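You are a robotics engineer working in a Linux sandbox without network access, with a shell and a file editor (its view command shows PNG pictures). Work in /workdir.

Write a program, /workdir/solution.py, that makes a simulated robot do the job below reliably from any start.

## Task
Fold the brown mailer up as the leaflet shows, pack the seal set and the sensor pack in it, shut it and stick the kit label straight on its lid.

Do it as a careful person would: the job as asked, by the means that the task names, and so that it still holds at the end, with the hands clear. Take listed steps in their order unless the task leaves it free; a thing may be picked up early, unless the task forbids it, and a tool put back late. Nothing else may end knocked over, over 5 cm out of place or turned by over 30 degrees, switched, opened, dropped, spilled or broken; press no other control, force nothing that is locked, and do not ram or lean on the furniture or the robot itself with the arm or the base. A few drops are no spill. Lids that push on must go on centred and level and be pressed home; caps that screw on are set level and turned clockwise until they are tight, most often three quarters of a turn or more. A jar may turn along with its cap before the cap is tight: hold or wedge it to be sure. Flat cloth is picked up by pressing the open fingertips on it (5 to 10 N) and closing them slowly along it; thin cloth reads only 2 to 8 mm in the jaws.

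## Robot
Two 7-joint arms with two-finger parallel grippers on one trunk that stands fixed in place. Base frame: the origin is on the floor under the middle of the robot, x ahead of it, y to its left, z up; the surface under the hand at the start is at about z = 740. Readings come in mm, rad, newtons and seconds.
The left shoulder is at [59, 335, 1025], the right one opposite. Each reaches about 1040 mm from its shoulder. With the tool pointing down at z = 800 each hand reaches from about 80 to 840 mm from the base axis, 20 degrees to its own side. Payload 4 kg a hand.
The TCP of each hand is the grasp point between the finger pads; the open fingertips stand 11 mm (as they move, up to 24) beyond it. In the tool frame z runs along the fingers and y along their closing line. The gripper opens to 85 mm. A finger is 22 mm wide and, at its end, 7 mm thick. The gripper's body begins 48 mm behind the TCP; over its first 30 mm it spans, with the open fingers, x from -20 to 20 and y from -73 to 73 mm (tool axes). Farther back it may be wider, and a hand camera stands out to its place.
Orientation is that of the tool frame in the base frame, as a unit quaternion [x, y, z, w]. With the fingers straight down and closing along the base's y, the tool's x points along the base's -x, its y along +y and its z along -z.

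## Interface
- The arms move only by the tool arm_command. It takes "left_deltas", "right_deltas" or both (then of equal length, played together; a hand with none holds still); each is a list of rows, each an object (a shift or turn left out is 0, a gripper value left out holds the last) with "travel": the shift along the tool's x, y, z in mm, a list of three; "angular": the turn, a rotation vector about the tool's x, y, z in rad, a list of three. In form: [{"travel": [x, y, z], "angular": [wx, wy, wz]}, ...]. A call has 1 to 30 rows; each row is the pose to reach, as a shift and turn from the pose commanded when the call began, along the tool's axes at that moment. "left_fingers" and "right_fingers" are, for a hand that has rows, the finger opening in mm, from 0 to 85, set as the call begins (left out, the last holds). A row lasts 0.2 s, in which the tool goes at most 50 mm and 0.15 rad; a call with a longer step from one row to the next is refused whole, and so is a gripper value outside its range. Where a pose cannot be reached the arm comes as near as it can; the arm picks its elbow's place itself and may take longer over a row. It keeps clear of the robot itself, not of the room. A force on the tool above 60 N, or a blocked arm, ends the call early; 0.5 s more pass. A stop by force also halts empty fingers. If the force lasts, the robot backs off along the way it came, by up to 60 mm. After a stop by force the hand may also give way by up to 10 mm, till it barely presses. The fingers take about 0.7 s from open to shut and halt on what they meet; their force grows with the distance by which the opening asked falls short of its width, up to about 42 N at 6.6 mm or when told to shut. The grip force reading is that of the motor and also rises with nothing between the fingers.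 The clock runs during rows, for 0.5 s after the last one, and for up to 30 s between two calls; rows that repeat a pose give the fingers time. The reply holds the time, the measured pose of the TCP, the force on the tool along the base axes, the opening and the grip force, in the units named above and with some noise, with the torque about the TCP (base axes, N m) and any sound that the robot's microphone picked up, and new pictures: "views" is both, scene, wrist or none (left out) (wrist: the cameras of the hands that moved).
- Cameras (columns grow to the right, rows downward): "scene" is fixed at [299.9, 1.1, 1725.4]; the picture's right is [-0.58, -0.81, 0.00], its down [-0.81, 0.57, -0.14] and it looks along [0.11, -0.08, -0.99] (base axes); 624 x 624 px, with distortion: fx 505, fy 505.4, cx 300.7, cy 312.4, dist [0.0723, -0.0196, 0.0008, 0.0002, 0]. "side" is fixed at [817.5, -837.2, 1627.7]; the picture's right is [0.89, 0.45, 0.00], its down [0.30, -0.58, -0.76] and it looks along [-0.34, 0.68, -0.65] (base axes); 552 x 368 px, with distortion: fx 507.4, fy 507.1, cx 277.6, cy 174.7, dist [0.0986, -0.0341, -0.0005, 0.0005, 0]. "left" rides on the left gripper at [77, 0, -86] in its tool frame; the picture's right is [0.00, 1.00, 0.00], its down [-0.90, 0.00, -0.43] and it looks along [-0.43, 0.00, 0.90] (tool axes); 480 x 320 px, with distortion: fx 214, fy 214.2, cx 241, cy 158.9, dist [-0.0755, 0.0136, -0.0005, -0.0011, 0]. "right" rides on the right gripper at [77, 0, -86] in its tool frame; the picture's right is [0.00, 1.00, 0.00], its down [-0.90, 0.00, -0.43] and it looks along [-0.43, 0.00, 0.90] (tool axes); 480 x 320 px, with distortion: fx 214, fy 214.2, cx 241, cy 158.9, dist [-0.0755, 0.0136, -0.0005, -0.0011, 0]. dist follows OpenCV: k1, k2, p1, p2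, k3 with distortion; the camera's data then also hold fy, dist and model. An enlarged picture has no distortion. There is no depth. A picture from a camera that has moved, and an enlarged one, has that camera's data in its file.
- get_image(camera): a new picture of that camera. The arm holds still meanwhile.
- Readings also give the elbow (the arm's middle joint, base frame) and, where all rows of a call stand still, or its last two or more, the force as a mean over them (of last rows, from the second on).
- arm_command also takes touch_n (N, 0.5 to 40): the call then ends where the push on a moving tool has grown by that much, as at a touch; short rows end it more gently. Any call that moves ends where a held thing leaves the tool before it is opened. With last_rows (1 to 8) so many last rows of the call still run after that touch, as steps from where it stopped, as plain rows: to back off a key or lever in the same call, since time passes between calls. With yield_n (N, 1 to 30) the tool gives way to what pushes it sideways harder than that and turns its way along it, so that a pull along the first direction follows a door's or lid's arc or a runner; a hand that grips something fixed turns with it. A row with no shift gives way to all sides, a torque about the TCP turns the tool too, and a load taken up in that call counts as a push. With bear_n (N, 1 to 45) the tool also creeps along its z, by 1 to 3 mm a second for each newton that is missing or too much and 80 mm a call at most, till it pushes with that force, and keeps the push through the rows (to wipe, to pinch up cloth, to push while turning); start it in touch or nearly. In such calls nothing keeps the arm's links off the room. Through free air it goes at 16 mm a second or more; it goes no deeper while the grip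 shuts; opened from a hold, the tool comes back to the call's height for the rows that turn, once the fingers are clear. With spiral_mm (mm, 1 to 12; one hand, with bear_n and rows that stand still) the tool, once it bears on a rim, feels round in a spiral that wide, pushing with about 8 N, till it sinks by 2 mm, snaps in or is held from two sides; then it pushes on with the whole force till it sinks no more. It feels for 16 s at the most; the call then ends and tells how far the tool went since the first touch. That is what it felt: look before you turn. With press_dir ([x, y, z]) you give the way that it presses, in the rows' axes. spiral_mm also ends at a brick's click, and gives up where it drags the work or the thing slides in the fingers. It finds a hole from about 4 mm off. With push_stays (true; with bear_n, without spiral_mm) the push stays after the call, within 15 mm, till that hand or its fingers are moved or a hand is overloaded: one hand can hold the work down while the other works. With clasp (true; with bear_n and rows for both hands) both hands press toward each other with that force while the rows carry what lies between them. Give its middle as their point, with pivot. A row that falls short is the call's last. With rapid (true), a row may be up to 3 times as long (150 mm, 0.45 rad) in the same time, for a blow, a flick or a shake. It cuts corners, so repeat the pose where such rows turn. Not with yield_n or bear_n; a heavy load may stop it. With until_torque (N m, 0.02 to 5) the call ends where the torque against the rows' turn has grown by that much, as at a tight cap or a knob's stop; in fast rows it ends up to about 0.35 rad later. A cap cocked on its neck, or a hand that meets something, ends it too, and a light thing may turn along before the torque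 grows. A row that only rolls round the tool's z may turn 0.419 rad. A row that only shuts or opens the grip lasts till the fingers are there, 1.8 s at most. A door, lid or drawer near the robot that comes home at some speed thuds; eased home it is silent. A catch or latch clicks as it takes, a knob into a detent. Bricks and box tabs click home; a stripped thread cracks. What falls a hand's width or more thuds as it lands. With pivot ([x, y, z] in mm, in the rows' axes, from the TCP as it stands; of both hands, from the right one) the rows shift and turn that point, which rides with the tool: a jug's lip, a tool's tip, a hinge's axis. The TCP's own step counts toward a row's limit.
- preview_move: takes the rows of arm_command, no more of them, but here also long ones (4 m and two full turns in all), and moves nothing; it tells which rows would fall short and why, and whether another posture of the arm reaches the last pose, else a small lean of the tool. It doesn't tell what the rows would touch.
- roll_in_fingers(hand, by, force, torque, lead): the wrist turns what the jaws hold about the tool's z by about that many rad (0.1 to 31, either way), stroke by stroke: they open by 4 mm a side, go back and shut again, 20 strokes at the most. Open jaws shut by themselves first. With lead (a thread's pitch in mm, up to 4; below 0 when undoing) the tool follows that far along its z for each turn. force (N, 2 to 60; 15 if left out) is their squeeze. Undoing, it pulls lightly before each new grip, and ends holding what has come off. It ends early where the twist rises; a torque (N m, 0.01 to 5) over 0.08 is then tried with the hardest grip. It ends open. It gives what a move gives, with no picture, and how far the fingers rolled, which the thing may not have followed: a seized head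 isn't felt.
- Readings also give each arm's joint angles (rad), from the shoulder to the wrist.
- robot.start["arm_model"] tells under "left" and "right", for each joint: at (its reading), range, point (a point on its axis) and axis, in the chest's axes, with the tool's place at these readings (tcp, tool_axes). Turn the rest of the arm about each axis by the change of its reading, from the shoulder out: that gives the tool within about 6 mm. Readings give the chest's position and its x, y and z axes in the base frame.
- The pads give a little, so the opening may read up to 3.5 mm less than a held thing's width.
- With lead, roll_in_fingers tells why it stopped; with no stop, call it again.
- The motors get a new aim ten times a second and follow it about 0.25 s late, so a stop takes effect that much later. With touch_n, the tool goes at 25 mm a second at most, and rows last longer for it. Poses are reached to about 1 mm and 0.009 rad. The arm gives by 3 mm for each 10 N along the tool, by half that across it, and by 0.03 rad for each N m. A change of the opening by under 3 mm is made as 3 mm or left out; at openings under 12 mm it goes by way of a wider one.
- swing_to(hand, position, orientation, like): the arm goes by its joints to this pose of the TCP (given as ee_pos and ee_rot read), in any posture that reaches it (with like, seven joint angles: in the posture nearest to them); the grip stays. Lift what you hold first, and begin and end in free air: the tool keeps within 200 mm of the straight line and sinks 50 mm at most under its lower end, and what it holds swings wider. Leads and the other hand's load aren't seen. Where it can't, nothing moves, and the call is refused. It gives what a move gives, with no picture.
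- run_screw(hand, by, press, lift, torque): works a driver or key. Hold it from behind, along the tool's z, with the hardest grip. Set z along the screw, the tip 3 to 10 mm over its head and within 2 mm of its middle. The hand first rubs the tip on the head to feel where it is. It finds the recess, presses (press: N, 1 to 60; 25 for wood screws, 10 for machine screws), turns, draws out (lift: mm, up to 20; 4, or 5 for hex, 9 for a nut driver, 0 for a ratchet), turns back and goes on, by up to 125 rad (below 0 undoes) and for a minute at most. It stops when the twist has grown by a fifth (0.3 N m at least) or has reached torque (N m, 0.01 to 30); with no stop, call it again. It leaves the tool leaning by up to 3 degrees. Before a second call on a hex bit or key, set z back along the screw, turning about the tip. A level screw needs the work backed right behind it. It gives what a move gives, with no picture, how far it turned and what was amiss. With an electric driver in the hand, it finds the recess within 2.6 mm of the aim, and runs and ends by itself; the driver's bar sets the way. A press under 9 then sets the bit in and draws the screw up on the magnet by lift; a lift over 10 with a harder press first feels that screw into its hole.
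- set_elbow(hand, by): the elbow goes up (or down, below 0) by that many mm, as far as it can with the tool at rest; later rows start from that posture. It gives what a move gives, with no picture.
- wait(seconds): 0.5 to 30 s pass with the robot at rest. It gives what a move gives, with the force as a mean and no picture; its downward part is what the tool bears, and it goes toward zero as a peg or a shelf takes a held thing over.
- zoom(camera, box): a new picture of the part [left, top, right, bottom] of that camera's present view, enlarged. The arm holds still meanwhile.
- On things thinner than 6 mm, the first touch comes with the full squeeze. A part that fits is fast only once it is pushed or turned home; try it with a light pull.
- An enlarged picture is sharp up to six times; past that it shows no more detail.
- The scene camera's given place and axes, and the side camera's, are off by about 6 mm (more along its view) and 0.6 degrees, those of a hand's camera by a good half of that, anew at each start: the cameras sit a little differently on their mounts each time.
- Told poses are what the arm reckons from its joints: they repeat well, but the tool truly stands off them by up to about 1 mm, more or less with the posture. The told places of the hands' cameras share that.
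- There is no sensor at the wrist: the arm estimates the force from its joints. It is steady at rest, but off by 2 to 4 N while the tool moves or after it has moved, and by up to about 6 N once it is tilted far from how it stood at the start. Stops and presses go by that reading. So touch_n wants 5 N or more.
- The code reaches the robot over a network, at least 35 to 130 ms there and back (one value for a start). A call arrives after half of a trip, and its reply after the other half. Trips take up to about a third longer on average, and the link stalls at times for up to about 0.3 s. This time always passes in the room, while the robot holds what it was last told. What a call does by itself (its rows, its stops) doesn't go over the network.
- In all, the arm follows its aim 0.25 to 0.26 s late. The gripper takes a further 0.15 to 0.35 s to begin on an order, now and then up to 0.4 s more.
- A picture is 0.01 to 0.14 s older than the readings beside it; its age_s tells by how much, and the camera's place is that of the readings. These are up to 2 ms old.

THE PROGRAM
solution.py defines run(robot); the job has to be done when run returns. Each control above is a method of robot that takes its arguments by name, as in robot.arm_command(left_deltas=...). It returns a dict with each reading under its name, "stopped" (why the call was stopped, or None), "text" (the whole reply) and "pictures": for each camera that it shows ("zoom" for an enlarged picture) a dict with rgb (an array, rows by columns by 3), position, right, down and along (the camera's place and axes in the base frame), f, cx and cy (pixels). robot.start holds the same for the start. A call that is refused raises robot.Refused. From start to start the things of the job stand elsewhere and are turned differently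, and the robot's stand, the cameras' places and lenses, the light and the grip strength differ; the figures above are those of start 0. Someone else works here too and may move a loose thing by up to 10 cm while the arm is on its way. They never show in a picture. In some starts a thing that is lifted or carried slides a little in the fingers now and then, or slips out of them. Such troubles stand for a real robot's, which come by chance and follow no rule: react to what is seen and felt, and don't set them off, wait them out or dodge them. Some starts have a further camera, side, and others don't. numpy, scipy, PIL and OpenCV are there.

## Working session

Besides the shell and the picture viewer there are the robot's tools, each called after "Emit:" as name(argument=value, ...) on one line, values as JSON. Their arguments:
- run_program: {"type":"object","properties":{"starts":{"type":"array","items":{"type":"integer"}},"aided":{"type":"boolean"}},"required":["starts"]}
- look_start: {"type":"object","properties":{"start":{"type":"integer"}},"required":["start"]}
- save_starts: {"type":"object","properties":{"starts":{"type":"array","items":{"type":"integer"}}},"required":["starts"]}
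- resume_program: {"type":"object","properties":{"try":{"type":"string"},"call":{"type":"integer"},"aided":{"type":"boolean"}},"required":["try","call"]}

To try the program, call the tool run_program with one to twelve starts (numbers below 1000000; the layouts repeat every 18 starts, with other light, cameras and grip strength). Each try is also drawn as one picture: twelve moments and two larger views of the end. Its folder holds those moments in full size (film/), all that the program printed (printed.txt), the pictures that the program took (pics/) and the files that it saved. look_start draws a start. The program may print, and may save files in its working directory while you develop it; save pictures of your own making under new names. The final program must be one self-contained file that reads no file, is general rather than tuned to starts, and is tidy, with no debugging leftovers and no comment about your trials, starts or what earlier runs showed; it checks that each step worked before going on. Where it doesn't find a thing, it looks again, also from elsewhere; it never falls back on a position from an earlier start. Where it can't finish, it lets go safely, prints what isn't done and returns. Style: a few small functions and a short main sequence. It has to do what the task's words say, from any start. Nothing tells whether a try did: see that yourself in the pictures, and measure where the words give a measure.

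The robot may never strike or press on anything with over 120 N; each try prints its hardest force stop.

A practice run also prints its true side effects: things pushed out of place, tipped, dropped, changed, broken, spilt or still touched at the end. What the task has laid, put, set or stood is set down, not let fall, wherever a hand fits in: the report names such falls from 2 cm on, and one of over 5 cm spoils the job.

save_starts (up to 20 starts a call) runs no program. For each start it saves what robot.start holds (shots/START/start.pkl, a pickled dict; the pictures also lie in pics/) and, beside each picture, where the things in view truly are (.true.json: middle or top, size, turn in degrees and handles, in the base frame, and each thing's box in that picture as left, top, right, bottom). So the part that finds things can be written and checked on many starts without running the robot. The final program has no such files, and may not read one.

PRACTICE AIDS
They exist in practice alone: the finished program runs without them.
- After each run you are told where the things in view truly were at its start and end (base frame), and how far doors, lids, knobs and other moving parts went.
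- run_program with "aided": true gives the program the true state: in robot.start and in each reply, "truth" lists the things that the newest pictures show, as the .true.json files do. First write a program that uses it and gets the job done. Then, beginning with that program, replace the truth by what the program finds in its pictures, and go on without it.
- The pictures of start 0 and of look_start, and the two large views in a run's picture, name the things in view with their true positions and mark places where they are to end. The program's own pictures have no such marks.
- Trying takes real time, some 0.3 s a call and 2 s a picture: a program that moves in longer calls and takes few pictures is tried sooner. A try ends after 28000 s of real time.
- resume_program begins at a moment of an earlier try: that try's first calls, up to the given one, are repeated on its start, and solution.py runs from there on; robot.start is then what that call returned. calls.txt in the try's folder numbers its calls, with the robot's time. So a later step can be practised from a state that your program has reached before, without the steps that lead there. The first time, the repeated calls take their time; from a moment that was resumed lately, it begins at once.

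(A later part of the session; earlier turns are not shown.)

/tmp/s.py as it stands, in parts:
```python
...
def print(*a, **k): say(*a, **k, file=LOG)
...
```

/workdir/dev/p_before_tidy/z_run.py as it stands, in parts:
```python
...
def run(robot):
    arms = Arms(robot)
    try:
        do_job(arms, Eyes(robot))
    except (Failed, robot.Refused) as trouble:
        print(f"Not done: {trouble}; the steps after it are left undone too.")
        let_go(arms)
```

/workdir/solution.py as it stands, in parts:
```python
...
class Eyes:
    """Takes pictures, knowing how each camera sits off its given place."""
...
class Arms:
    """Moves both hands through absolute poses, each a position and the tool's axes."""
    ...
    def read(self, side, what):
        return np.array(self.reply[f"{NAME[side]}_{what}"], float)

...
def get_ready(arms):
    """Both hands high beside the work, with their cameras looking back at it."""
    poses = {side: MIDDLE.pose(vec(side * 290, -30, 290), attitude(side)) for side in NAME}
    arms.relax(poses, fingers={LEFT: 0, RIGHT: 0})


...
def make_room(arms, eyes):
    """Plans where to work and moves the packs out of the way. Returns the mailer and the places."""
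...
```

```bash
cd /workdir/dev; cat mk.sh; ls p; grep -n "grip_force\|astride_it\|\.grip(" p/*.py; sed -n '/^def run/,$p' ../solution.py; python3 - <<'E'
src=open('/workdir/dev/final_1.py').read()
src+='''

_grip = Arms.grip
def spy(self, side, opening, rows=5):
    before = self.read(side, "force")[2]
    width = _grip(self, side, opening, rows)
    if rows == 6:
        print("PICK asked", opening, "width", width, "grip force", self.read(side, "grip_force"), "up force", before)
    return width
Arms.grip = spy
def run(robot):
    arms, eyes = Arms(robot), Eyes(robot)
    make_room(arms, eyes)
'''
open('/workdir/dev/probe_grip.py','w').write(src)
E
sed -n '/^class Eyes/,+12p' ../solution.py
```

```text
#!/bin/bash
cat "$@" > /workdir/solution.py
a_core.py
b_shapes.py
c_view.py
d_arms.py
e_room.py
f_walls.py
g_pack.py
h_lid.py
i_label.py
z_run.py
p/d_arms.py:121:            if width > 30 and arms.read(side, "grip_force") > 15:
p/d_arms.py:123:            arms.grip(side, min(width + 25, 85))
p/e_room.py:132:    astride_it = arms.move({LEFT: at(depth)}, step=5, touch_n=12)
p/e_room.py:133:    if astride_it and abs(arms.grip(LEFT, pack.width - 5, 6) - pack.width + 1) < 3:
p/e_room.py:135:    arms.grip(LEFT, pack.width + 25)
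p/e_room.py:153:        arms.grip(LEFT, pack.width + 20, 4)
p/f_walls.py:153:    arms.grip(side, 0.5, 6)
p/f_walls.py:199:    arms.grip(side, 24, 4)
p/f_walls.py:217:    arms.grip(side, 8.5)
p/f_walls.py:237:        arms.grip(side, 70)
p/g_pack.py:59:    arms.grip(LEFT, pack.width + 7, 4)
p/h_lid.py:62:    arms.grip(LEFT, 60)
p/h_lid.py:74:    arms.grip(LEFT, 50, 4)
p/i_label.py:20:    arms.grip(RIGHT, 0, 6)
def run(robot):
    arms, undone = Arms(robot), [what for what, *_ in JOB]
    try:
        get_ready(arms)
        mailer, places = make_room(arms, Eyes(robot))
        for what, step, place, *details in JOB:
            insist(what, step, arms, mailer, places[place], *details)
            undone.remove(what)
    except (Failed, robot.Refused) as trouble:
        print(f"Stopped: {trouble}. Not done: {', '.join(undone)}.")
        let_go(arms)
class Eyes:
    """Takes pictures, knowing how each camera sits off its given place."""

    def __init__(self, robot):
        self.robot = robot
        self.errors = {camera: np.zeros(6) for camera in ("scene", *NAME.values())}

    def mount(self, picture, error):
        """The camera's true place and axes."""
        axes = np.array([picture[axis] for axis in ("right", "down", "along")]).T
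        return picture["position"] + axes @ error[:3], axes @ Rotation.from_rotvec(error[3:6]).as_matrix()

    def take(self, camera, centre=None, radius=None):
```

```bash
cd /workdir; python3 - <<'E'
p='/workdir/dev/probe_grip.py'
s=open(p).read().replace("    arms, eyes = Arms(robot), Eyes(robot)\n    make_room(arms, eyes)\n","    arms = Arms(robot)\n    get_ready(arms)\n    make_room(arms, Eyes(robot))\n")
open(p,'w').write(s)
E
cp dev/probe_grip.py solution.py; tail -16 solution.py
```

```text
        print(f"Stopped: {trouble}. Not done: {', '.join(undone)}.")
        let_go(arms)


_grip = Arms.grip
def spy(self, side, opening, rows=5):
    before = self.read(side, "force")[2]
    width = _grip(self, side, opening, rows)
    if rows == 6:
        print("PICK asked", opening, "width", width, "grip force", self.read(side, "grip_force"), "up force", before)
    return width
Arms.grip = spy
def run(robot):
    arms = Arms(robot)
    get_ready(arms)
    make_room(arms, Eyes(robot))
```

Emit:
run_program(starts=[100,101,102,103,104,105,106,107,108,109,110,111])

```text
start 100: the program ran to its end; ended at 79 s after 50 calls; force stops 0; side effects: none; picture: runs/106_start100/film.png
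truly, at the start (base frame, mm): brown mailer middle [414.0, -71.0, 741.0], turned -108.0 degrees; seal set middle [517.0, 258.0, 748.0], turned -35.0 degrees; brown mailer inside top [418.0, -72.0, 743.0], turned -108.0 degrees; sensor pack middle [589.0, 106.0, 748.0], turned -73.0 degrees; kit label middle [459.0, -290.0, 815.0], turned -112.0 degrees; label dispenser middle [538.0, -322.0, 797.0], turned -112.0 degrees; brown mailer right lid wing middle [534.0, -214.0, 741.0], turned to 0.0 degrees (shut 90.0, open 0.0); brown mailer right back ear middle [455.0, -197.0, 741.0], turned to 0.0 degrees (shut 90.0, open 0.0); brown mailer lid middle [565.0, -121.0, 741.0], turned to -0.0 degrees (shut 90.0, open 0.0); brown mailer back wall middle [490.0, -96.0, 741.0], turned to -0.0 degrees (shut 90.0, open 0.0); brown mailer right outer wall middle [377.0, -182.0, 741.0], turned to -0.0 degrees (shut 90.0, open 0.0); brown mailer left inner wall middle [471.0, 100.0, 741.0], turned to -0.0 degrees (shut 90.0, open 0.0); brown mailer right wall top middle [367.0, -212.0, 741.0], turned to -0.0 degrees (shut 90.0, open 0.0); brown mailer right inner wall middle [358.0, -241.0, 741.0], turned to -0.0 degrees (shut 90.0, open 0.0); brown mailer left wall top middle [461.0, 70.0, 741.0], turned to -0.0 degrees (shut 90.0, open 0.0); brown mailer tuck flap middle [636.0, -144.0, 741.0], turned to -0.0 degrees (shut 90.0, open 0.0)
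truly, at the end (base frame, mm): brown mailer middle [414.0, -71.0, 741.0], turned -108.0 degrees; seal set middle [541.0, 397.0, 748.0], turned 0.0 degrees; brown mailer inside top [418.0, -72.0, 743.0], turned -108.0 degrees; sensor pack middle [540.0, 495.0, 748.0], turned -180.0 degrees; kit label middle [459.0, -290.0, 815.0], turned -112.0 degrees; label dispenser middle [538.0, -322.0, 797.0], turned -112.0 degrees; brown mailer right inner wall middle [358.0, -241.0, 741.0], turned to -0.0 degrees (shut 90.0, open 0.0); brown mailer right back ear middle [455.0, -197.0, 741.0], turned to 0.0 degrees (shut 90.0, open 0.0); brown mailer right lid wing middle [534.0, -214.0, 741.0], turned to 0.0 degrees (shut 90.0, open 0.0); brown mailer right wall top middle [367.0, -212.0, 741.0], turned to -0.0 degrees (shut 90.0, open 0.0); brown mailer right outer wall middle [377.0, -182.0, 741.0], turned to -0.0 degrees (shut 90.0, open 0.0); brown mailer right front ear middle [306.0, -148.0, 741.0], turned to -0.0 degrees (shut 90.0, open 0.0); brown mailer back wall middle [490.0, -96.0, 741.0], turned to -0.0 degrees (shut 90.0, open 0.0); brown mailer lid middle [565.0, -121.0, 741.0], turned to -0.0 degrees (shut 90.0, open 0.0); brown mailer tuck flap middle [636.0, -144.0, 741.0], turned to -0.0 degrees (shut 90.0, open 0.0); brown mailer left inner wall middle [471.0, 100.0, 741.0], turned to -0.0 degrees (shut 90.0, open 0.0)
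truly, parts that move: brown mailer right lid wing turns from 90 (shut) to 0 (open) degrees: 0 at the start, 0 to 0 on the way, 0 at the end; brown mailer right back ear turns from 90 (shut) to 0 (open) degrees: 0 at the start, 0 to 0 on the way, 0 at the end; brown mailer lid turns from 90 (shut) to 0 (open) degrees: -0 at the start, -0 to -0 on the way, -0 at the end; brown mailer back wall turns from 90 (shut) to 0 (open) degrees: -0 at the start, -0 to -0 on the way, -0 at the end; brown mailer right outer wall turns from 90 (shut) to 0 (open) degrees: -0 at the start, -0 to -0 on the way, -0 at the end; brown mailer left inner wall turns from 90 (shut) to 0 (open) degrees: -0 at the start, -0 to -0 on the way, -0 at the end; brown mailer right wall top turns from 90 (shut) to 0 (open) degrees: -0 at the start, -0 to -0 on the way, -0 at the end; brown mailer right inner wall turns from 90 (shut) to 0 (open) degrees: -0 at the start, -0 to -0 on the way, -0 at the end
PICK asked 45.0 width 48.8 grip force 19.2 up force 1.1
PICK asked 35.0 width 39.1 grip force 20.4 up force 0.6

start 101: the program ran to its end; ended at 102 s after 60 calls; force stops 0; side effects: none; picture: runs/106_start101/film.png
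truly, at the start (base frame, mm): brown mailer middle [386.0, 19.0, 741.0], turned -60.0 degrees; seal set middle [483.0, 280.0, 748.0], turned -77.0 degrees; brown mailer inside top [390.0, 21.0, 743.0], turned -60.0 degrees; sensor pack middle [389.0, 262.0, 748.0], turned -52.0 degrees; kit label middle [615.0, -271.0, 815.0], turned -104.0 degrees; brown mailer left lid wing middle [474.0, 184.0, 741.0], turned to 0.0 degrees (shut 90.0, open 0.0); brown mailer right inner wall middle [477.0, -136.0, 741.0], turned to -0.0 degrees (shut 90.0, open 0.0); brown mailer right wall top middle [462.0, -109.0, 741.0], turned to -0.0 degrees (shut 90.0, open 0.0); brown mailer tuck flap middle [588.0, 137.0, 741.0], turned to -0.0 degrees (shut 90.0, open 0.0); brown mailer right outer wall middle [446.0, -82.0, 741.0], turned to -0.0 degrees (shut 90.0, open 0.0); brown mailer left back ear middle [400.0, 152.0, 741.0], turned to 0.0 degrees (shut 90.0, open 0.0); brown mailer lid middle [523.0, 99.0, 741.0], turned to -0.0 degrees (shut 90.0, open 0.0); label dispenser middle [697.0, -291.0, 797.0], turned -104.0 degrees; brown mailer right front ear middle [373.0, -113.0, 741.0], turned to -0.0 degrees (shut 90.0, open 0.0); brown mailer right back ear middle [508.0, -34.0, 741.0], turned to 0.0 degrees (shut 90.0, open 0.0); brown mailer back wall middle [456.0, 60.0, 741.0], turned to -0.0 degrees (shut 90.0, open 0.0)
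truly, at the end (base frame, mm): brown mailer middle [386.0, 19.0, 741.0], turned -60.0 degrees; seal set middle [539.0, 417.0, 748.0], turned -180.0 degrees; brown mailer inside top [390.0, 21.0, 743.0], turned -60.0 degrees; sensor pack middle [636.0, 405.0, 748.0], turned 0.0 degrees; kit label middle [615.0, -271.0, 815.0], turned -104.0 degrees; brown mailer left lid wing middle [474.0, 184.0, 741.0], turned to 0.0 degrees (shut 90.0, open 0.0); brown mailer right inner wall middle [477.0, -136.0, 741.0], turned to -0.0 degrees (shut 90.0, open 0.0); label dispenser middle [697.0, -291.0, 797.0], turned -104.0 degrees; brown mailer right wall top middle [462.0, -109.0, 741.0], turned to -0.0 degrees (shut 90.0, open 0.0); brown mailer right front ear middle [373.0, -113.0, 741.0], turned to -0.0 degrees (shut 90.0, open 0.0); brown mailer left back ear middle [400.0, 152.0, 741.0], turned to 0.0 degrees (shut 90.0, open 0.0); brown mailer right outer wall middle [446.0, -82.0, 741.0], turned to -0.0 degrees (shut 90.0, open 0.0); brown mailer tuck flap middle [588.0, 137.0, 741.0], turned to -0.0 degrees (shut 90.0, open 0.0); brown mailer lid middle [523.0, 99.0, 741.0], turned to -0.0 degrees (shut 90.0, open 0.0); brown mailer left inner wall middle [296.0, 175.0, 741.0], turned to -0.0 degrees (shut 90.0, open 0.0); brown mailer left wall top middle [311.0, 148.0, 741.0], turned to -0.0 degrees (shut 90.0, open 0.0)
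truly, parts that move: brown mailer left lid wing turns from 90 (shut) to 0 (open) degrees: 0 at the start, 0 to 0 on the way, 0 at the end; brown mailer right inner wall turns from 90 (shut) to 0 (open) degrees: -0 at the start, -0 to -0 on the way, -0 at the end; brown mailer right wall top turns from 90 (shut) to 0 (open) degrees: -0 at the start, -0 to -0 on the way, -0 at the end; brown mailer tuck flap turns from 90 (shut) to 0 (open) degrees: -0 at the start, -0 to -0 on the way, -0 at the end; brown mailer right outer wall turns from 90 (shut) to 0 (open) degrees: -0 at the start, -0 to -0 on the way, -0 at the end; brown mailer left back ear turns from 90 (shut) to 0 (open) degrees: 0 at the start, 0 to 0 on the way, 0 at the end; brown mailer lid turns from 90 (shut) to 0 (open) degrees: -0 at the start, -0 to -0 on the way, -0 at the end; brown mailer right front ear turns from 90 (shut) to 0 (open) degrees: -0 at the start, -0 to -0 on the way, -0 at the end
PICK asked 45.0 width 44.9 grip force 0.1 up force 0.1
PICK asked 45.0 width 49.2 grip force 14.4 up force -0.5
PICK asked 35.0 width 39.1 grip force 16.5 up force -0.3

start 102: the program ran to its end; ended at 102 s after 61 calls; force stops 0; side effects: none; picture: runs/106_start102/film.png
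truly, at the start (base frame, mm): brown mailer middle [366.0, -30.0, 741.0], turned -100.0 degrees; seal set middle [544.0, 318.0, 748.0], turned 38.0 degrees; brown mailer inside top [370.0, -30.0, 743.0], turned -100.0 degrees; sensor pack middle [576.0, 161.0, 748.0], turned 102.0 degrees; kit label middle [505.0, -324.0, 815.0], turned -120.0 degrees; brown mailer right lid wing middle [506.0, -153.0, 741.0], turned to 0.0 degrees (shut 90.0, open 0.0); brown mailer right back ear middle [425.0, -149.0, 741.0], turned to 0.0 degrees (shut 90.0, open 0.0); brown mailer lid middle [522.0, -57.0, 741.0], turned to -0.0 degrees (shut 90.0, open 0.0); brown mailer tuck flap middle [596.0, -69.0, 741.0], turned to -0.0 degrees (shut 90.0, open 0.0); brown mailer back wall middle [445.0, -43.0, 741.0], turned to -0.0 degrees (shut 90.0, open 0.0); label dispenser middle [579.0, -366.0, 797.0], turned -120.0 degrees; brown mailer right outer wall middle [346.0, -145.0, 741.0], turned to -0.0 degrees (shut 90.0, open 0.0); brown mailer right wall top middle [341.0, -176.0, 741.0], turned to -0.0 degrees (shut 90.0, open 0.0); brown mailer right inner wall middle [335.0, -207.0, 741.0], turned to -0.0 degrees (shut 90.0, open 0.0); brown mailer left inner wall middle [397.0, 148.0, 741.0], turned to -0.0 degrees (shut 90.0, open 0.0); brown mailer left wall top middle [391.0, 117.0, 741.0], turned to -0.0 degrees (shut 90.0, open 0.0)
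truly, at the end (base frame, mm): brown mailer middle [366.0, -30.0, 741.0], turned -100.0 degrees; seal set middle [542.0, 397.0, 748.0], turned 0.0 degrees; brown mailer inside top [370.0, -30.0, 743.0], turned -100.0 degrees; sensor pack middle [639.0, 397.0, 748.0], turned 0.0 degrees; kit label middle [505.0, -324.0, 815.0], turned -120.0 degrees; label dispenser middle [579.0, -366.0, 797.0], turned -120.0 degrees; brown mailer right inner wall middle [335.0, -207.0, 741.0], turned to -0.0 degrees (shut 90.0, open 0.0); brown mailer right back ear middle [425.0, -149.0, 741.0], turned to 0.0 degrees (shut 90.0, open 0.0); brown mailer right lid wing middle [506.0, -153.0, 741.0], turned to 0.0 degrees (shut 90.0, open 0.0); brown mailer right wall top middle [341.0, -176.0, 741.0], turned to -0.0 degrees (shut 90.0, open 0.0); brown mailer right outer wall middle [346.0, -145.0, 741.0], turned to -0.0 degrees (shut 90.0, open 0.0); brown mailer left inner wall middle [397.0, 148.0, 741.0], turned to -0.0 degrees (shut 90.0, open 0.0); brown mailer left wall top middle [391.0, 117.0, 741.0], turned to -0.0 degrees (shut 90.0, open 0.0); brown mailer right front ear middle [270.0, -122.0, 741.0], turned to -0.0 degrees (shut 90.0, open 0.0); brown mailer lid middle [522.0, -57.0, 741.0], turned to -0.0 degrees (shut 90.0, open 0.0); brown mailer back wall middle [445.0, -43.0, 741.0], turned to -0.0 degrees (shut 90.0, open 0.0)
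truly, parts that move: brown mailer right lid wing turns from 90 (shut) to 0 (open) degrees: 0 at the start, 0 to 0 on the way, 0 at the end; brown mailer right back ear turns from 90 (shut) to 0 (open) degrees: 0 at the start, 0 to 0 on the way, 0 at the end; brown mailer lid turns from 90 (shut) to 0 (open) degrees: -0 at the start, -0 to -0 on the way, -0 at the end; brown mailer tuck flap turns from 90 (shut) to 0 (open) degrees: -0 at the start, -0 to -0 on the way, -0 at the end; brown mailer back wall turns from 90 (shut) to 0 (open) degrees: -0 at the start, -0 to -0 on the way, -0 at the end; brown mailer right outer wall turns from 90 (shut) to 0 (open) degrees: -0 at the start, -0 to -0 on the way, -0 at the end; brown mailer right wall top turns from 90 (shut) to 0 (open) degrees: -0 at the start, -0 to -0 on the way, -0 at the end; brown mailer right inner wall turns from 90 (shut) to 0 (open) degrees: -0 at the start, -0 to -0 on the way, -0 at the end
PICK asked 45.0 width 49.3 grip force 11.3 up force -1.1
PICK asked 35.0 width 39.5 grip force 11.1 up force -0.9
PICK asked 35.0 width 39.5 grip force 12.5 up force -0.3

start 103: the program ran to its end; ended at 79 s after 50 calls; force stops 0; side effects: none; picture: runs/106_start103/film.png
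truly, at the start (base frame, mm): brown mailer middle [456.0, 98.0, 741.0], turned -106.0 degrees; seal set middle [349.0, 331.0, 748.0], turned -130.0 degrees; brown mailer inside top [460.0, 96.0, 743.0], turned -106.0 degrees; sensor pack middle [536.0, 360.0, 748.0], turned 51.0 degrees; kit label middle [416.0, -305.0, 815.0], turned -76.0 degrees; brown mailer right wall top middle [416.0, -46.0, 741.0], turned to -0.0 degrees (shut 90.0, open 0.0); brown mailer right outer wall middle [424.0, -15.0, 741.0], turned to -0.0 degrees (shut 90.0, open 0.0); brown mailer right back ear middle [502.0, -27.0, 741.0], turned to 0.0 degrees (shut 90.0, open 0.0); brown mailer right inner wall middle [407.0, -76.0, 741.0], turned to -0.0 degrees (shut 90.0, open 0.0); brown mailer right front ear middle [351.0, 16.0, 741.0], turned to -0.0 degrees (shut 90.0, open 0.0); brown mailer right lid wing middle [582.0, -40.0, 741.0], turned to 0.0 degrees (shut 90.0, open 0.0); brown mailer back wall middle [533.0, 76.0, 741.0], turned to -0.0 degrees (shut 90.0, open 0.0); brown mailer lid middle [609.0, 54.0, 741.0], turned to -0.0 degrees (shut 90.0, open 0.0); brown mailer front wall middle [379.0, 119.0, 741.0], turned to 0.0 degrees (shut 90.0, open 0.0); label dispenser middle [499.0, -284.0, 797.0], turned -76.0 degrees; brown mailer left inner wall middle [505.0, 271.0, 741.0], turned to -0.0 degrees (shut 90.0, open 0.0)
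truly, at the end (base frame, mm): brown mailer middle [456.0, 98.0, 741.0], turned -106.0 degrees; seal set middle [540.0, 473.0, 748.0], turned 180.0 degrees; brown mailer inside top [460.0, 96.0, 743.0], turned -106.0 degrees; sensor pack middle [638.0, 413.0, 748.0], turned 0.0 degrees; kit label middle [416.0, -305.0, 815.0], turned -76.0 degrees; label dispenser middle [499.0, -284.0, 797.0], turned -76.0 degrees; brown mailer left inner wall middle [505.0, 271.0, 741.0], turned to -0.0 degrees (shut 90.0, open 0.0); brown mailer left wall top middle [497.0, 241.0, 741.0], turned to -0.0 degrees (shut 90.0, open 0.0); brown mailer left outer wall middle [488.0, 210.0, 741.0], turned to -0.0 degrees (shut 90.0, open 0.0); brown mailer left front ear middle [410.0, 222.0, 741.0], turned to -0.0 degrees (shut 90.0, open 0.0); brown mailer left back ear middle [561.0, 179.0, 741.0], turned to 0.0 degrees (shut 90.0, open 0.0); brown mailer right inner wall middle [407.0, -76.0, 741.0], turned to -0.0 degrees (shut 90.0, open 0.0); brown mailer left lid wing middle [635.0, 148.0, 741.0], turned to 0.0 degrees (shut 90.0, open 0.0); brown mailer front wall middle [379.0, 119.0, 741.0], turned to 0.0 degrees (shut 90.0, open 0.0); brown mailer right wall top middle [416.0, -46.0, 741.0], turned to -0.0 degrees (shut 90.0, open 0.0); brown mailer back wall middle [533.0, 76.0, 741.0], turned to -0.0 degrees (shut 90.0, open 0.0)
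truly, parts that move: brown mailer right wall top turns from 90 (shut) to 0 (open) degrees: -0 at the start, -0 to -0 on the way, -0 at the end; brown mailer right outer wall turns from 90 (shut) to 0 (open) degrees: -0 at the start, -0 to -0 on the way, -0 at the end; brown mailer right back ear turns from 90 (shut) to 0 (open) degrees: 0 at the start, 0 to 0 on the way, 0 at the end; brown mailer right inner wall turns from 90 (shut) to 0 (open) degrees: -0 at the start, -0 to -0 on the way, -0 at the end; brown mailer right front ear turns from 90 (shut) to 0 (open) degrees: -0 at the start, -0 to -0 on the way, -0 at the end; brown mailer right lid wing turns from 90 (shut) to 0 (open) degrees: 0 at the start, 0 to 0 on the way, 0 at the end; brown mailer back wall turns from 90 (shut) to 0 (open) degrees: -0 at the start, -0 to -0 on the way, -0 at the end; brown mailer lid turns from 90 (shut) to 0 (open) degrees: -0 at the start, -0 to -0 on the way, -0 at the end
PICK asked 45.0 width 49.1 grip force 8.9 up force -0.1
PICK asked 35.0 width 39.6 grip force 9.6 up force 3.7

start 104: the program ran to its end; ended at 80 s after 50 calls; force stops 0; side effects: none; picture: runs/106_start104/film.png
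truly, at the start (base frame, mm): brown mailer middle [376.0, 1.0, 741.0], turned -119.0 degrees; seal set middle [381.0, 303.0, 748.0], turned -138.0 degrees; brown mailer inside top [379.0, -1.0, 743.0], turned -119.0 degrees; sensor pack middle [609.0, 104.0, 748.0], turned -146.0 degrees; kit label middle [499.0, -378.0, 815.0], turned -72.0 degrees; label dispenser middle [580.0, -353.0, 797.0], turned -72.0 degrees; brown mailer right lid wing middle [468.0, -161.0, 741.0], turned to 0.0 degrees (shut 90.0, open 0.0); brown mailer left inner wall middle [463.0, 159.0, 741.0], turned to -0.0 degrees (shut 90.0, open 0.0); brown mailer left wall top middle [448.0, 131.0, 741.0], turned to -0.0 degrees (shut 90.0, open 0.0); brown mailer left front ear middle [359.0, 133.0, 741.0], turned to -0.0 degrees (shut 90.0, open 0.0); brown mailer left outer wall middle [432.0, 104.0, 741.0], turned to -0.0 degrees (shut 90.0, open 0.0); brown mailer right back ear middle [393.0, -131.0, 741.0], turned to 0.0 degrees (shut 90.0, open 0.0); brown mailer tuck flap middle [580.0, -111.0, 741.0], turned to -0.0 degrees (shut 90.0, open 0.0); brown mailer lid middle [515.0, -75.0, 741.0], turned to -0.0 degrees (shut 90.0, open 0.0); brown mailer left back ear middle [497.0, 57.0, 741.0], turned to 0.0 degrees (shut 90.0, open 0.0); brown mailer right inner wall middle [289.0, -156.0, 741.0], turned to -0.0 degrees (shut 90.0, open 0.0)
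truly, at the end (base frame, mm): brown mailer middle [376.0, 1.0, 741.0], turned -119.0 degrees; seal set middle [539.0, 398.0, 748.0], turned -180.0 degrees; brown mailer inside top [379.0, -1.0, 743.0], turned -119.0 degrees; sensor pack middle [539.0, 495.0, 748.0], turned 180.0 degrees; kit label middle [499.0, -378.0, 815.0], turned -72.0 degrees; label dispenser middle [580.0, -353.0, 797.0], turned -72.0 degrees; brown mailer right lid wing middle [468.0, -161.0, 741.0], turned to 0.0 degrees (shut 90.0, open 0.0); brown mailer right back ear middle [393.0, -131.0, 741.0], turned to 0.0 degrees (shut 90.0, open 0.0); brown mailer left inner wall middle [463.0, 159.0, 741.0], turned to -0.0 degrees (shut 90.0, open 0.0); brown mailer right inner wall middle [289.0, -156.0, 741.0], turned to -0.0 degrees (shut 90.0, open 0.0); brown mailer left wall top middle [448.0, 131.0, 741.0], turned to -0.0 degrees (shut 90.0, open 0.0); brown mailer right wall top middle [304.0, -129.0, 741.0], turned to -0.0 degrees (shut 90.0, open 0.0); brown mailer tuck flap middle [580.0, -111.0, 741.0], turned to -0.0 degrees (shut 90.0, open 0.0); brown mailer lid middle [515.0, -75.0, 741.0], turned to -0.0 degrees (shut 90.0, open 0.0); brown mailer right outer wall middle [319.0, -101.0, 741.0], turned to -0.0 degrees (shut 90.0, open 0.0); brown mailer left outer wall middle [432.0, 104.0, 741.0], turned to -0.0 degrees (shut 90.0, open 0.0)
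truly, parts that move: brown mailer right lid wing turns from 90 (shut) to 0 (open) degrees: 0 at the start, 0 to 0 on the way, 0 at the end; brown mailer left inner wall turns from 90 (shut) to 0 (open) degrees: -0 at the start, -0 to -0 on the way, -0 at the end; brown mailer left wall top turns from 90 (shut) to 0 (open) degrees: -0 at the start, -0 to -0 on the way, -0 at the end; brown mailer left front ear turns from 90 (shut) to 0 (open) degrees: -0 at the start, -0 to -0 on the way, -0 at the end; brown mailer left outer wall turns from 90 (shut) to 0 (open) degrees: -0 at the start, -0 to -0 on the way, -0 at the end; brown mailer right back ear turns from 90 (shut) to 0 (open) degrees: 0 at the start, 0 to 0 on the way, 0 at the end; brown mailer tuck flap turns from 90 (shut) to 0 (open) degrees: -0 at the start, -0 to -0 on the way, -0 at the end; brown mailer lid turns from 90 (shut) to 0 (open) degrees: -0 at the start, -0 to -0 on the way, -0 at the end
PICK asked 45.0 width 49.2 grip force 12.7 up force -0.8
PICK asked 35.0 width 39.6 grip force 13.1 up force -0.6

start 105: the program ran to its end; ended at 81 s after 50 calls; force stops 0; side effects: none; picture: runs/106_start105/film.png
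truly, at the start (base frame, mm): brown mailer middle [472.0, -23.0, 741.0], turned -107.0 degrees; seal set middle [433.0, 320.0, 748.0], turned -65.0 degrees; brown mailer inside top [476.0, -24.0, 743.0], turned -107.0 degrees; sensor pack middle [667.0, 178.0, 748.0], turned 58.0 degrees; kit label middle [580.0, -322.0, 815.0], turned -102.0 degrees; brown mailer right back ear middle [517.0, -148.0, 741.0], turned to 0.0 degrees (shut 90.0, open 0.0); brown mailer right lid wing middle [597.0, -161.0, 741.0], turned to 0.0 degrees (shut 90.0, open 0.0); brown mailer right outer wall middle [439.0, -135.0, 741.0], turned to -0.0 degrees (shut 90.0, open 0.0); brown mailer right wall top middle [430.0, -165.0, 741.0], turned to -0.0 degrees (shut 90.0, open 0.0); brown mailer back wall middle [549.0, -45.0, 741.0], turned to -0.0 degrees (shut 90.0, open 0.0); brown mailer right inner wall middle [421.0, -195.0, 741.0], turned to -0.0 degrees (shut 90.0, open 0.0); brown mailer lid middle [624.0, -68.0, 741.0], turned to -0.0 degrees (shut 90.0, open 0.0); brown mailer right front ear middle [367.0, -103.0, 741.0], turned to -0.0 degrees (shut 90.0, open 0.0); brown mailer tuck flap middle [696.0, -89.0, 741.0], turned to -0.0 degrees (shut 90.0, open 0.0); brown mailer left inner wall middle [524.0, 150.0, 741.0], turned to -0.0 degrees (shut 90.0, open 0.0); brown mailer front wall middle [396.0, 0.0, 741.0], turned to 0.0 degrees (shut 90.0, open 0.0)
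truly, at the end (base frame, mm): brown mailer middle [472.0, -23.0, 741.0], turned -107.0 degrees; seal set middle [539.0, 397.0, 748.0], turned 180.0 degrees; brown mailer inside top [476.0, -24.0, 743.0], turned -107.0 degrees; sensor pack middle [636.0, 398.0, 748.0], turned 0.0 degrees; kit label middle [580.0, -322.0, 815.0], turned -102.0 degrees; brown mailer right inner wall middle [421.0, -195.0, 741.0], turned to -0.0 degrees (shut 90.0, open 0.0); label dispenser middle [663.0, -340.0, 797.0], turned -102.0 degrees; brown mailer right wall top middle [430.0, -165.0, 741.0], turned to -0.0 degrees (shut 90.0, open 0.0); brown mailer right back ear middle [517.0, -148.0, 741.0], turned to 0.0 degrees (shut 90.0, open 0.0); brown mailer right outer wall middle [439.0, -135.0, 741.0], turned to -0.0 degrees (shut 90.0, open 0.0); brown mailer left inner wall middle [524.0, 150.0, 741.0], turned to -0.0 degrees (shut 90.0, open 0.0); brown mailer right lid wing middle [597.0, -161.0, 741.0], turned to 0.0 degrees (shut 90.0, open 0.0); brown mailer right front ear middle [367.0, -103.0, 741.0], turned to -0.0 degrees (shut 90.0, open 0.0); brown mailer left wall top middle [515.0, 120.0, 741.0], turned to -0.0 degrees (shut 90.0, open 0.0); brown mailer left front ear middle [428.0, 103.0, 741.0], turned to -0.0 degrees (shut 90.0, open 0.0); brown mailer left outer wall middle [506.0, 90.0, 741.0], turned to -0.0 degrees (shut 90.0, open 0.0)
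truly, parts that move: brown mailer right back ear turns from 90 (shut) to 0 (open) degrees: 0 at the start, 0 to 0 on the way, 0 at the end; brown mailer right lid wing turns from 90 (shut) to 0 (open) degrees: 0 at the start, 0 to 0 on the way, 0 at the end; brown mailer right outer wall turns from 90 (shut) to 0 (open) degrees: -0 at the start, -0 to -0 on the way, -0 at the end; brown mailer right wall top turns from 90 (shut) to 0 (open) degrees: -0 at the start, -0 to -0 on the way, -0 at the end; brown mailer back wall turns from 90 (shut) to 0 (open) degrees: -0 at the start, -0 to -0 on the way, -0 at the end; brown mailer right inner wall turns from 90 (shut) to 0 (open) degrees: -0 at the start, -0 to -0 on the way, -0 at the end; brown mailer lid turns from 90 (shut) to 0 (open) degrees: -0 at the start, -0 to -0 on the way, -0 at the end; brown mailer right front ear turns from 90 (shut) to 0 (open) degrees: -0 at the start, -0 to -0 on the way, -0 at the end
PICK asked 45.0 width 49.6 grip force 7.8 up force 0.4
PICK asked 35.0 width 39.6 grip force 8.4 up force 0.1

start 106: the program ran to its end; ended at 79 s after 50 calls; force stops 0; side effects: none; picture: runs/106_start106/film.png
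truly, at the start (base frame, mm): brown mailer middle [490.0, 165.0, 741.0], turned -102.0 degrees; seal set middle [579.0, 488.0, 748.0], turned -169.0 degrees; brown mailer inside top [494.0, 164.0, 743.0], turned -102.0 degrees; sensor pack middle [738.0, 392.0, 748.0], turned -7.0 degrees; kit label middle [566.0, -307.0, 815.0], turned -87.0 degrees; brown mailer right inner wall middle [453.0, -11.0, 741.0], turned to -0.0 degrees (shut 90.0, open 0.0); brown mailer left inner wall middle [527.0, 341.0, 741.0], turned to -0.0 degrees (shut 90.0, open 0.0); brown mailer right wall top middle [459.0, 20.0, 741.0], turned to -0.0 degrees (shut 90.0, open 0.0); brown mailer right front ear middle [391.0, 76.0, 741.0], turned to -0.0 degrees (shut 90.0, open 0.0); brown mailer left wall top middle [520.0, 311.0, 741.0], turned to -0.0 degrees (shut 90.0, open 0.0); brown mailer right outer wall middle [466.0, 51.0, 741.0], turned to -0.0 degrees (shut 90.0, open 0.0); brown mailer left front ear middle [435.0, 286.0, 741.0], turned to -0.0 degrees (shut 90.0, open 0.0); brown mailer left outer wall middle [514.0, 280.0, 741.0], turned to -0.0 degrees (shut 90.0, open 0.0); brown mailer right back ear middle [544.0, 44.0, 741.0], turned to 0.0 degrees (shut 90.0, open 0.0); brown mailer left back ear middle [589.0, 254.0, 741.0], turned to 0.0 degrees (shut 90.0, open 0.0); brown mailer front wall middle [412.0, 182.0, 741.0], turned to 0.0 degrees (shut 90.0, open 0.0)
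truly, at the end (base frame, mm): brown mailer middle [490.0, 165.0, 741.0], turned -102.0 degrees; seal set middle [547.0, 468.0, 748.0], turned -180.0 degrees; brown mailer inside top [494.0, 164.0, 743.0], turned -102.0 degrees; sensor pack middle [535.0, 565.0, 748.0], turned 0.0 degrees; kit label middle [566.0, -307.0, 815.0], turned -87.0 degrees; brown mailer left wall top middle [520.0, 311.0, 741.0], turned to -0.0 degrees (shut 90.0, open 0.0); brown mailer left inner wall middle [527.0, 341.0, 741.0], turned to -0.0 degrees (shut 90.0, open 0.0); brown mailer left outer wall middle [514.0, 280.0, 741.0], turned to -0.0 degrees (shut 90.0, open 0.0); brown mailer left front ear middle [435.0, 286.0, 741.0], turned to -0.0 degrees (shut 90.0, open 0.0); label dispenser middle [651.0, -303.0, 797.0], turned -87.0 degrees; brown mailer left back ear middle [589.0, 254.0, 741.0], turned to 0.0 degrees (shut 90.0, open 0.0); brown mailer front wall middle [412.0, 182.0, 741.0], turned to 0.0 degrees (shut 90.0, open 0.0); brown mailer back wall middle [568.0, 149.0, 741.0], turned to -0.0 degrees (shut 90.0, open 0.0); brown mailer left lid wing middle [665.0, 228.0, 741.0], turned to 0.0 degrees (shut 90.0, open 0.0); brown mailer lid middle [645.0, 132.0, 741.0], turned to -0.0 degrees (shut 90.0, open 0.0); brown mailer right front ear middle [391.0, 76.0, 741.0], turned to -0.0 degrees (shut 90.0, open 0.0)
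truly, parts that move: brown mailer right inner wall turns from 90 (shut) to 0 (open) degrees: -0 at the start, -0 to -0 on the way, -0 at the end; brown mailer left inner wall turns from 90 (shut) to 0 (open) degrees: -0 at the start, -0 to -0 on the way, -0 at the end; brown mailer right wall top turns from 90 (shut) to 0 (open) degrees: -0 at the start, -0 to -0 on the way, -0 at the end; brown mailer right front ear turns from 90 (shut) to 0 (open) degrees: -0 at the start, -0 to -0 on the way, -0 at the end; brown mailer left wall top turns from 90 (shut) to 0 (open) degrees: -0 at the start, -0 to -0 on the way, -0 at the end; brown mailer right outer wall turns from 90 (shut) to 0 (open) degrees: -0 at the start, -0 to -0 on the way, -0 at the end; brown mailer left front ear turns from 90 (shut) to 0 (open) degrees: -0 at the start, -0 to -0 on the way, -0 at the end; brown mailer left outer wall turns from 90 (shut) to 0 (open) degrees: -0 at the start, -0 to -0 on the way, -0 at the end
PICK asked 45.0 width 48.8 grip force 19.5 up force 0.6
PICK asked 35.0 width 39.1 grip force 24.9 up force 0.7

start 107: the program ran to its end; ended at 82 s after 50 calls; force stops 0; side effects: none; picture: runs/106_start107/film.png
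truly, at the start (base frame, mm): brown mailer middle [333.0, 135.0, 741.0], turned -114.0 degrees; seal set middle [328.0, 447.0, 748.0], turned 61.0 degrees; brown mailer inside top [337.0, 134.0, 743.0], turned -114.0 degrees; sensor pack middle [561.0, 332.0, 748.0], turned -119.0 degrees; kit label middle [390.0, -220.0, 815.0], turned -72.0 degrees; brown mailer right back ear middle [362.0, 6.0, 741.0], turned to 0.0 degrees (shut 90.0, open 0.0); brown mailer right lid wing middle [440.0, -18.0, 741.0], turned to 0.0 degrees (shut 90.0, open 0.0); brown mailer right wall top middle [274.0, -1.0, 741.0], turned to -0.0 degrees (shut 90.0, open 0.0); brown mailer right outer wall middle [286.0, 28.0, 741.0], turned to -0.0 degrees (shut 90.0, open 0.0); brown mailer right inner wall middle [261.0, -29.0, 741.0], turned to -0.0 degrees (shut 90.0, open 0.0); label dispenser middle [471.0, -194.0, 797.0], turned -72.0 degrees; brown mailer back wall middle [407.0, 103.0, 741.0], turned to -0.0 degrees (shut 90.0, open 0.0); brown mailer lid middle [478.0, 72.0, 741.0], turned to -0.0 degrees (shut 90.0, open 0.0); brown mailer right front ear middle [218.0, 68.0, 741.0], turned to -0.0 degrees (shut 90.0, open 0.0); brown mailer tuck flap middle [547.0, 42.0, 741.0], turned to -0.0 degrees (shut 90.0, open 0.0); brown mailer front wall middle [260.0, 167.0, 741.0], turned to 0.0 degrees (shut 90.0, open 0.0)
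truly, at the end (base frame, mm): brown mailer middle [333.0, 135.0, 741.0], turned -114.0 degrees; seal set middle [538.0, 507.0, 748.0], turned 0.0 degrees; brown mailer inside top [337.0, 134.0, 743.0], turned -114.0 degrees; sensor pack middle [538.0, 605.0, 748.0], turned -180.0 degrees; kit label middle [390.0, -220.0, 815.0], turned -72.0 degrees; label dispenser middle [471.0, -194.0, 797.0], turned -72.0 degrees; brown mailer left inner wall middle [405.0, 300.0, 741.0], turned to -0.0 degrees (shut 90.0, open 0.0); brown mailer left wall top middle [393.0, 272.0, 741.0], turned to -0.0 degrees (shut 90.0, open 0.0); brown mailer left back ear middle [448.0, 203.0, 741.0], turned to 0.0 degrees (shut 90.0, open 0.0); brown mailer left outer wall middle [380.0, 243.0, 741.0], turned to -0.0 degrees (shut 90.0, open 0.0); brown mailer left lid wing middle [518.0, 162.0, 741.0], turned to 0.0 degrees (shut 90.0, open 0.0); brown mailer left front ear middle [304.0, 265.0, 741.0], turned to -0.0 degrees (shut 90.0, open 0.0); brown mailer back wall middle [407.0, 103.0, 741.0], turned to -0.0 degrees (shut 90.0, open 0.0); brown mailer lid middle [478.0, 72.0, 741.0], turned to -0.0 degrees (shut 90.0, open 0.0); brown mailer front wall middle [260.0, 167.0, 741.0], turned to 0.0 degrees (shut 90.0, open 0.0); leaflet middle [737.0, 74.0, 873.0], turned -83.0 degrees
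truly, parts that move: brown mailer right back ear turns from 90 (shut) to 0 (open) degrees: 0 at the start, 0 to 0 on the way, 0 at the end; brown mailer right lid wing turns from 90 (shut) to 0 (open) degrees: 0 at the start, 0 to 0 on the way, 0 at the end; brown mailer right wall top turns from 90 (shut) to 0 (open) degrees: -0 at the start, -0 to -0 on the way, -0 at the end; brown mailer right outer wall turns from 90 (shut) to 0 (open) degrees: -0 at the start, -0 to -0 on the way, -0 at the end; brown mailer right inner wall turns from 90 (shut) to 0 (open) degrees: -0 at the start, -0 to -0 on the way, -0 at the end; brown mailer back wall turns from 90 (shut) to 0 (open) degrees: -0 at the start, -0 to -0 on the way, -0 at the end; brown mailer lid turns from 90 (shut) to 0 (open) degrees: -0 at the start, -0 to -0 on the way, -0 at the end; brown mailer right front ear turns from 90 (shut) to 0 (open) degrees: -0 at the start, -0 to -0 on the way, -0 at the end
PICK asked 45.0 width 49.2 grip force 12.3 up force 1.4
PICK asked 35.0 width 39.6 grip force 12.8 up force 2.0

start 108: the program ran to its end; ended at 97 s after 60 calls; force stops 0; side effects: none; picture: runs/106_start108/film.png
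truly, at the start (base frame, mm): brown mailer middle [368.0, -28.0, 741.0], turned -108.0 degrees; seal set middle [571.0, 192.0, 748.0], turned -169.0 degrees; brown mailer inside top [371.0, -29.0, 743.0], turned -108.0 degrees; sensor pack middle [469.0, 273.0, 748.0], turned 141.0 degrees; kit label middle [508.0, -305.0, 815.0], turned -79.0 degrees; brown mailer left inner wall middle [424.0, 142.0, 741.0], turned to -0.0 degrees (shut 90.0, open 0.0); brown mailer right back ear middle [408.0, -155.0, 741.0], turned to 0.0 degrees (shut 90.0, open 0.0); brown mailer left wall top middle [415.0, 113.0, 741.0], turned to -0.0 degrees (shut 90.0, open 0.0); brown mailer right lid wing middle [488.0, -171.0, 741.0], turned to 0.0 degrees (shut 90.0, open 0.0); brown mailer back wall middle [444.0, -53.0, 741.0], turned to -0.0 degrees (shut 90.0, open 0.0); brown mailer lid middle [518.0, -78.0, 741.0], turned to -0.0 degrees (shut 90.0, open 0.0); brown mailer left outer wall middle [405.0, 83.0, 741.0], turned to -0.0 degrees (shut 90.0, open 0.0); brown mailer right outer wall middle [331.0, -139.0, 741.0], turned to -0.0 degrees (shut 90.0, open 0.0); brown mailer left back ear middle [476.0, 49.0, 741.0], turned to 0.0 degrees (shut 90.0, open 0.0); brown mailer right wall top middle [321.0, -169.0, 741.0], turned to -0.0 degrees (shut 90.0, open 0.0); brown mailer right inner wall middle [311.0, -199.0, 741.0], turned to -0.0 degrees (shut 90.0, open 0.0)
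truly, at the end (base frame, mm): brown mailer middle [368.0, -28.0, 741.0], turned -108.0 degrees; seal set middle [540.0, 397.0, 748.0], turned -180.0 degrees; brown mailer inside top [371.0, -29.0, 743.0], turned -108.0 degrees; sensor pack middle [638.0, 397.0, 748.0], turned 180.0 degrees; kit label middle [508.0, -305.0, 815.0], turned -79.0 degrees; label dispenser middle [592.0, -289.0, 797.0], turned -79.0 degrees; brown mailer right lid wing middle [488.0, -171.0, 741.0], turned to 0.0 degrees (shut 90.0, open 0.0); brown mailer right back ear middle [408.0, -155.0, 741.0], turned to 0.0 degrees (shut 90.0, open 0.0); brown mailer right inner wall middle [311.0, -199.0, 741.0], turned to -0.0 degrees (shut 90.0, open 0.0); brown mailer right wall top middle [321.0, -169.0, 741.0], turned to -0.0 degrees (shut 90.0, open 0.0); brown mailer right outer wall middle [331.0, -139.0, 741.0], turned to -0.0 degrees (shut 90.0, open 0.0); brown mailer left inner wall middle [424.0, 142.0, 741.0], turned to -0.0 degrees (shut 90.0, open 0.0); brown mailer lid middle [518.0, -78.0, 741.0], turned to -0.0 degrees (shut 90.0, open 0.0); brown mailer left wall top middle [415.0, 113.0, 741.0], turned to -0.0 degrees (shut 90.0, open 0.0); brown mailer tuck flap middle [589.0, -102.0, 741.0], turned to -0.0 degrees (shut 90.0, open 0.0); brown mailer back wall middle [444.0, -53.0, 741.0], turned to -0.0 degrees (shut 90.0, open 0.0)
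truly, parts that move: brown mailer left inner wall turns from 90 (shut) to 0 (open) degrees: -0 at the start, -0 to -0 on the way, -0 at the end; brown mailer right back ear turns from 90 (shut) to 0 (open) degrees: 0 at the start, 0 to 0 on the way, 0 at the end; brown mailer left wall top turns from 90 (shut) to 0 (open) degrees: -0 at the start, -0 to -0 on the way, -0 at the end; brown mailer right lid wing turns from 90 (shut) to 0 (open) degrees: 0 at the start, 0 to 0 on the way, 0 at the end; brown mailer back wall turns from 90 (shut) to 0 (open) degrees: -0 at the start, -0 to -0 on the way, -0 at the end; brown mailer lid turns from 90 (shut) to 0 (open) degrees: -0 at the start, -0 to -0 on the way, -0 at the end; brown mailer left outer wall turns from 90 (shut) to 0 (open) degrees: -0 at the start, -0 to -0 on the way, -0 at the end; brown mailer right outer wall turns from 90 (shut) to 0 (open) degrees: -0 at the start, -0 to -0 on the way, -0 at the end
PICK asked 45.0 width 44.9 grip force 0.1 up force -1.2
PICK asked 45.0 width 49.2 grip force 11.2 up force 0.0
PICK asked 35.0 width 39.1 grip force 13.8 up force -1.3

start 109: the program ran to its end; ended at 77 s after 50 calls; force stops 0; side effects: none; picture: runs/106_start109/film.png
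truly, at the start (base frame, mm): brown mailer middle [347.0, 5.0, 741.0], turned -79.0 degrees; seal set middle [482.0, 299.0, 748.0], turned 54.0 degrees; brown mailer inside top [351.0, 5.0, 743.0], turned -79.0 degrees; sensor pack middle [406.0, 426.0, 748.0], turned 173.0 degrees; kit label middle [368.0, -288.0, 815.0], turned -98.0 degrees; brown mailer right back ear middle [444.0, -86.0, 741.0], turned to 0.0 degrees (shut 90.0, open 0.0); label dispenser middle [452.0, -301.0, 797.0], turned -98.0 degrees; brown mailer right wall top middle [375.0, -142.0, 741.0], turned to -0.0 degrees (shut 90.0, open 0.0); brown mailer right inner wall middle [381.0, -172.0, 741.0], turned to -0.0 degrees (shut 90.0, open 0.0); brown mailer right outer wall middle [369.0, -110.0, 741.0], turned to -0.0 degrees (shut 90.0, open 0.0); brown mailer left lid wing middle [485.0, 130.0, 741.0], turned to 0.0 degrees (shut 90.0, open 0.0); brown mailer right lid wing middle [521.0, -61.0, 741.0], turned to 0.0 degrees (shut 90.0, open 0.0); brown mailer left back ear middle [404.0, 125.0, 741.0], turned to 0.0 degrees (shut 90.0, open 0.0); brown mailer right front ear middle [290.0, -116.0, 741.0], turned to -0.0 degrees (shut 90.0, open 0.0); brown mailer back wall middle [426.0, 20.0, 741.0], turned to -0.0 degrees (shut 90.0, open 0.0); brown mailer left inner wall middle [313.0, 181.0, 741.0], turned to -0.0 degrees (shut 90.0, open 0.0)
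truly, at the end (base frame, mm): brown mailer middle [347.0, 5.0, 741.0], turned -79.0 degrees; seal set middle [540.0, 398.0, 748.0], turned 0.0 degrees; brown mailer inside top [351.0, 5.0, 743.0], turned -79.0 degrees; sensor pack middle [639.0, 397.0, 748.0], turned 180.0 degrees; kit label middle [368.0, -288.0, 815.0], turned -98.0 degrees; label dispenser middle [452.0, -301.0, 797.0], turned -98.0 degrees; brown mailer right inner wall middle [381.0, -172.0, 741.0], turned to -0.0 degrees (shut 90.0, open 0.0); brown mailer right wall top middle [375.0, -142.0, 741.0], turned to -0.0 degrees (shut 90.0, open 0.0); brown mailer right outer wall middle [369.0, -110.0, 741.0], turned to -0.0 degrees (shut 90.0, open 0.0); brown mailer left lid wing middle [485.0, 130.0, 741.0], turned to 0.0 degrees (shut 90.0, open 0.0); brown mailer right back ear middle [444.0, -86.0, 741.0], turned to 0.0 degrees (shut 90.0, open 0.0); brown mailer left back ear middle [404.0, 125.0, 741.0], turned to 0.0 degrees (shut 90.0, open 0.0); brown mailer left inner wall middle [313.0, 181.0, 741.0], turned to -0.0 degrees (shut 90.0, open 0.0); brown mailer right front ear middle [290.0, -116.0, 741.0], turned to -0.0 degrees (shut 90.0, open 0.0); brown mailer right lid wing middle [521.0, -61.0, 741.0], turned to 0.0 degrees (shut 90.0, open 0.0); brown mailer left wall top middle [319.0, 151.0, 741.0], turned to -0.0 degrees (shut 90.0, open 0.0)
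truly, parts that move: brown mailer right back ear turns from 90 (shut) to 0 (open) degrees: 0 at the start, 0 to 0 on the way, 0 at the end; brown mailer right wall top turns from 90 (shut) to 0 (open) degrees: -0 at the start, -0 to -0 on the way, -0 at the end; brown mailer right inner wall turns from 90 (shut) to 0 (open) degrees: -0 at the start, -0 to -0 on the way, -0 at the end; brown mailer right outer wall turns from 90 (shut) to 0 (open) degrees: -0 at the start, -0 to -0 on the way, -0 at the end; brown mailer left lid wing turns from 90 (shut) to 0 (open) degrees: 0 at the start, 0 to 0 on the way, 0 at the end; brown mailer right lid wing turns from 90 (shut) to 0 (open) degrees: 0 at the start, 0 to 0 on the way, 0 at the end; brown mailer left back ear turns from 90 (shut) to 0 (open) degrees: 0 at the start, 0 to 0 on the way, 0 at the end; brown mailer right front ear turns from 90 (shut) to 0 (open) degrees: -0 at the start, -0 to -0 on the way, -0 at the end
PICK asked 45.0 width 49.1 grip force 11.4 up force -1.1
PICK asked 35.0 width 39.6 grip force 12.1 up force -1.9

start 110: the program ran to its end; ended at 80 s after 50 calls; force stops 0; side effects: none; picture: runs/106_start110/film.png
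truly, at the start (base frame, mm): brown mailer middle [357.0, -27.0, 741.0], turned -71.0 degrees; seal set middle [460.0, 379.0, 748.0], turned 177.0 degrees; brown mailer inside top [361.0, -26.0, 743.0], turned -71.0 degrees; sensor pack middle [259.0, 218.0, 748.0], turned 160.0 degrees; kit label middle [519.0, -386.0, 815.0], turned -95.0 degrees; brown mailer right back ear middle [466.0, -103.0, 741.0], turned to 0.0 degrees (shut 90.0, open 0.0); brown mailer right outer wall middle [395.0, -138.0, 741.0], turned to -0.0 degrees (shut 90.0, open 0.0); brown mailer right wall top middle [406.0, -168.0, 741.0], turned to -0.0 degrees (shut 90.0, open 0.0); brown mailer left lid wing middle [475.0, 117.0, 741.0], turned to 0.0 degrees (shut 90.0, open 0.0); brown mailer right inner wall middle [416.0, -197.0, 741.0], turned to -0.0 degrees (shut 90.0, open 0.0); brown mailer right lid wing middle [539.0, -67.0, 741.0], turned to 0.0 degrees (shut 90.0, open 0.0); brown mailer right front ear middle [318.0, -154.0, 741.0], turned to -0.0 degrees (shut 90.0, open 0.0); brown mailer back wall middle [433.0, -1.0, 741.0], turned to -0.0 degrees (shut 90.0, open 0.0); brown mailer left back ear middle [396.0, 100.0, 741.0], turned to 0.0 degrees (shut 90.0, open 0.0); brown mailer lid middle [507.0, 25.0, 741.0], turned to -0.0 degrees (shut 90.0, open 0.0); brown mailer tuck flap middle [577.0, 49.0, 741.0], turned to -0.0 degrees (shut 90.0, open 0.0)
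truly, at the end (base frame, mm): brown mailer middle [357.0, -27.0, 741.0], turned -71.0 degrees; seal set middle [539.0, 397.0, 748.0], turned 180.0 degrees; brown mailer inside top [361.0, -26.0, 743.0], turned -71.0 degrees; sensor pack middle [637.0, 397.0, 748.0], turned 180.0 degrees; kit label middle [519.0, -386.0, 815.0], turned -95.0 degrees; label dispenser middle [604.0, -394.0, 797.0], turned -95.0 degrees; brown mailer right inner wall middle [416.0, -197.0, 741.0], turned to -0.0 degrees (shut 90.0, open 0.0); brown mailer right wall top middle [406.0, -168.0, 741.0], turned to -0.0 degrees (shut 90.0, open 0.0); brown mailer right outer wall middle [395.0, -138.0, 741.0], turned to -0.0 degrees (shut 90.0, open 0.0); brown mailer right front ear middle [318.0, -154.0, 741.0], turned to -0.0 degrees (shut 90.0, open 0.0); brown mailer right back ear middle [466.0, -103.0, 741.0], turned to 0.0 degrees (shut 90.0, open 0.0); brown mailer left lid wing middle [475.0, 117.0, 741.0], turned to 0.0 degrees (shut 90.0, open 0.0); brown mailer right lid wing middle [539.0, -67.0, 741.0], turned to 0.0 degrees (shut 90.0, open 0.0); brown mailer left back ear middle [396.0, 100.0, 741.0], turned to 0.0 degrees (shut 90.0, open 0.0); brown mailer left inner wall middle [298.0, 143.0, 741.0], turned to -0.0 degrees (shut 90.0, open 0.0); brown mailer left wall top middle [308.0, 113.0, 741.0], turned to -0.0 degrees (shut 90.0, open 0.0)
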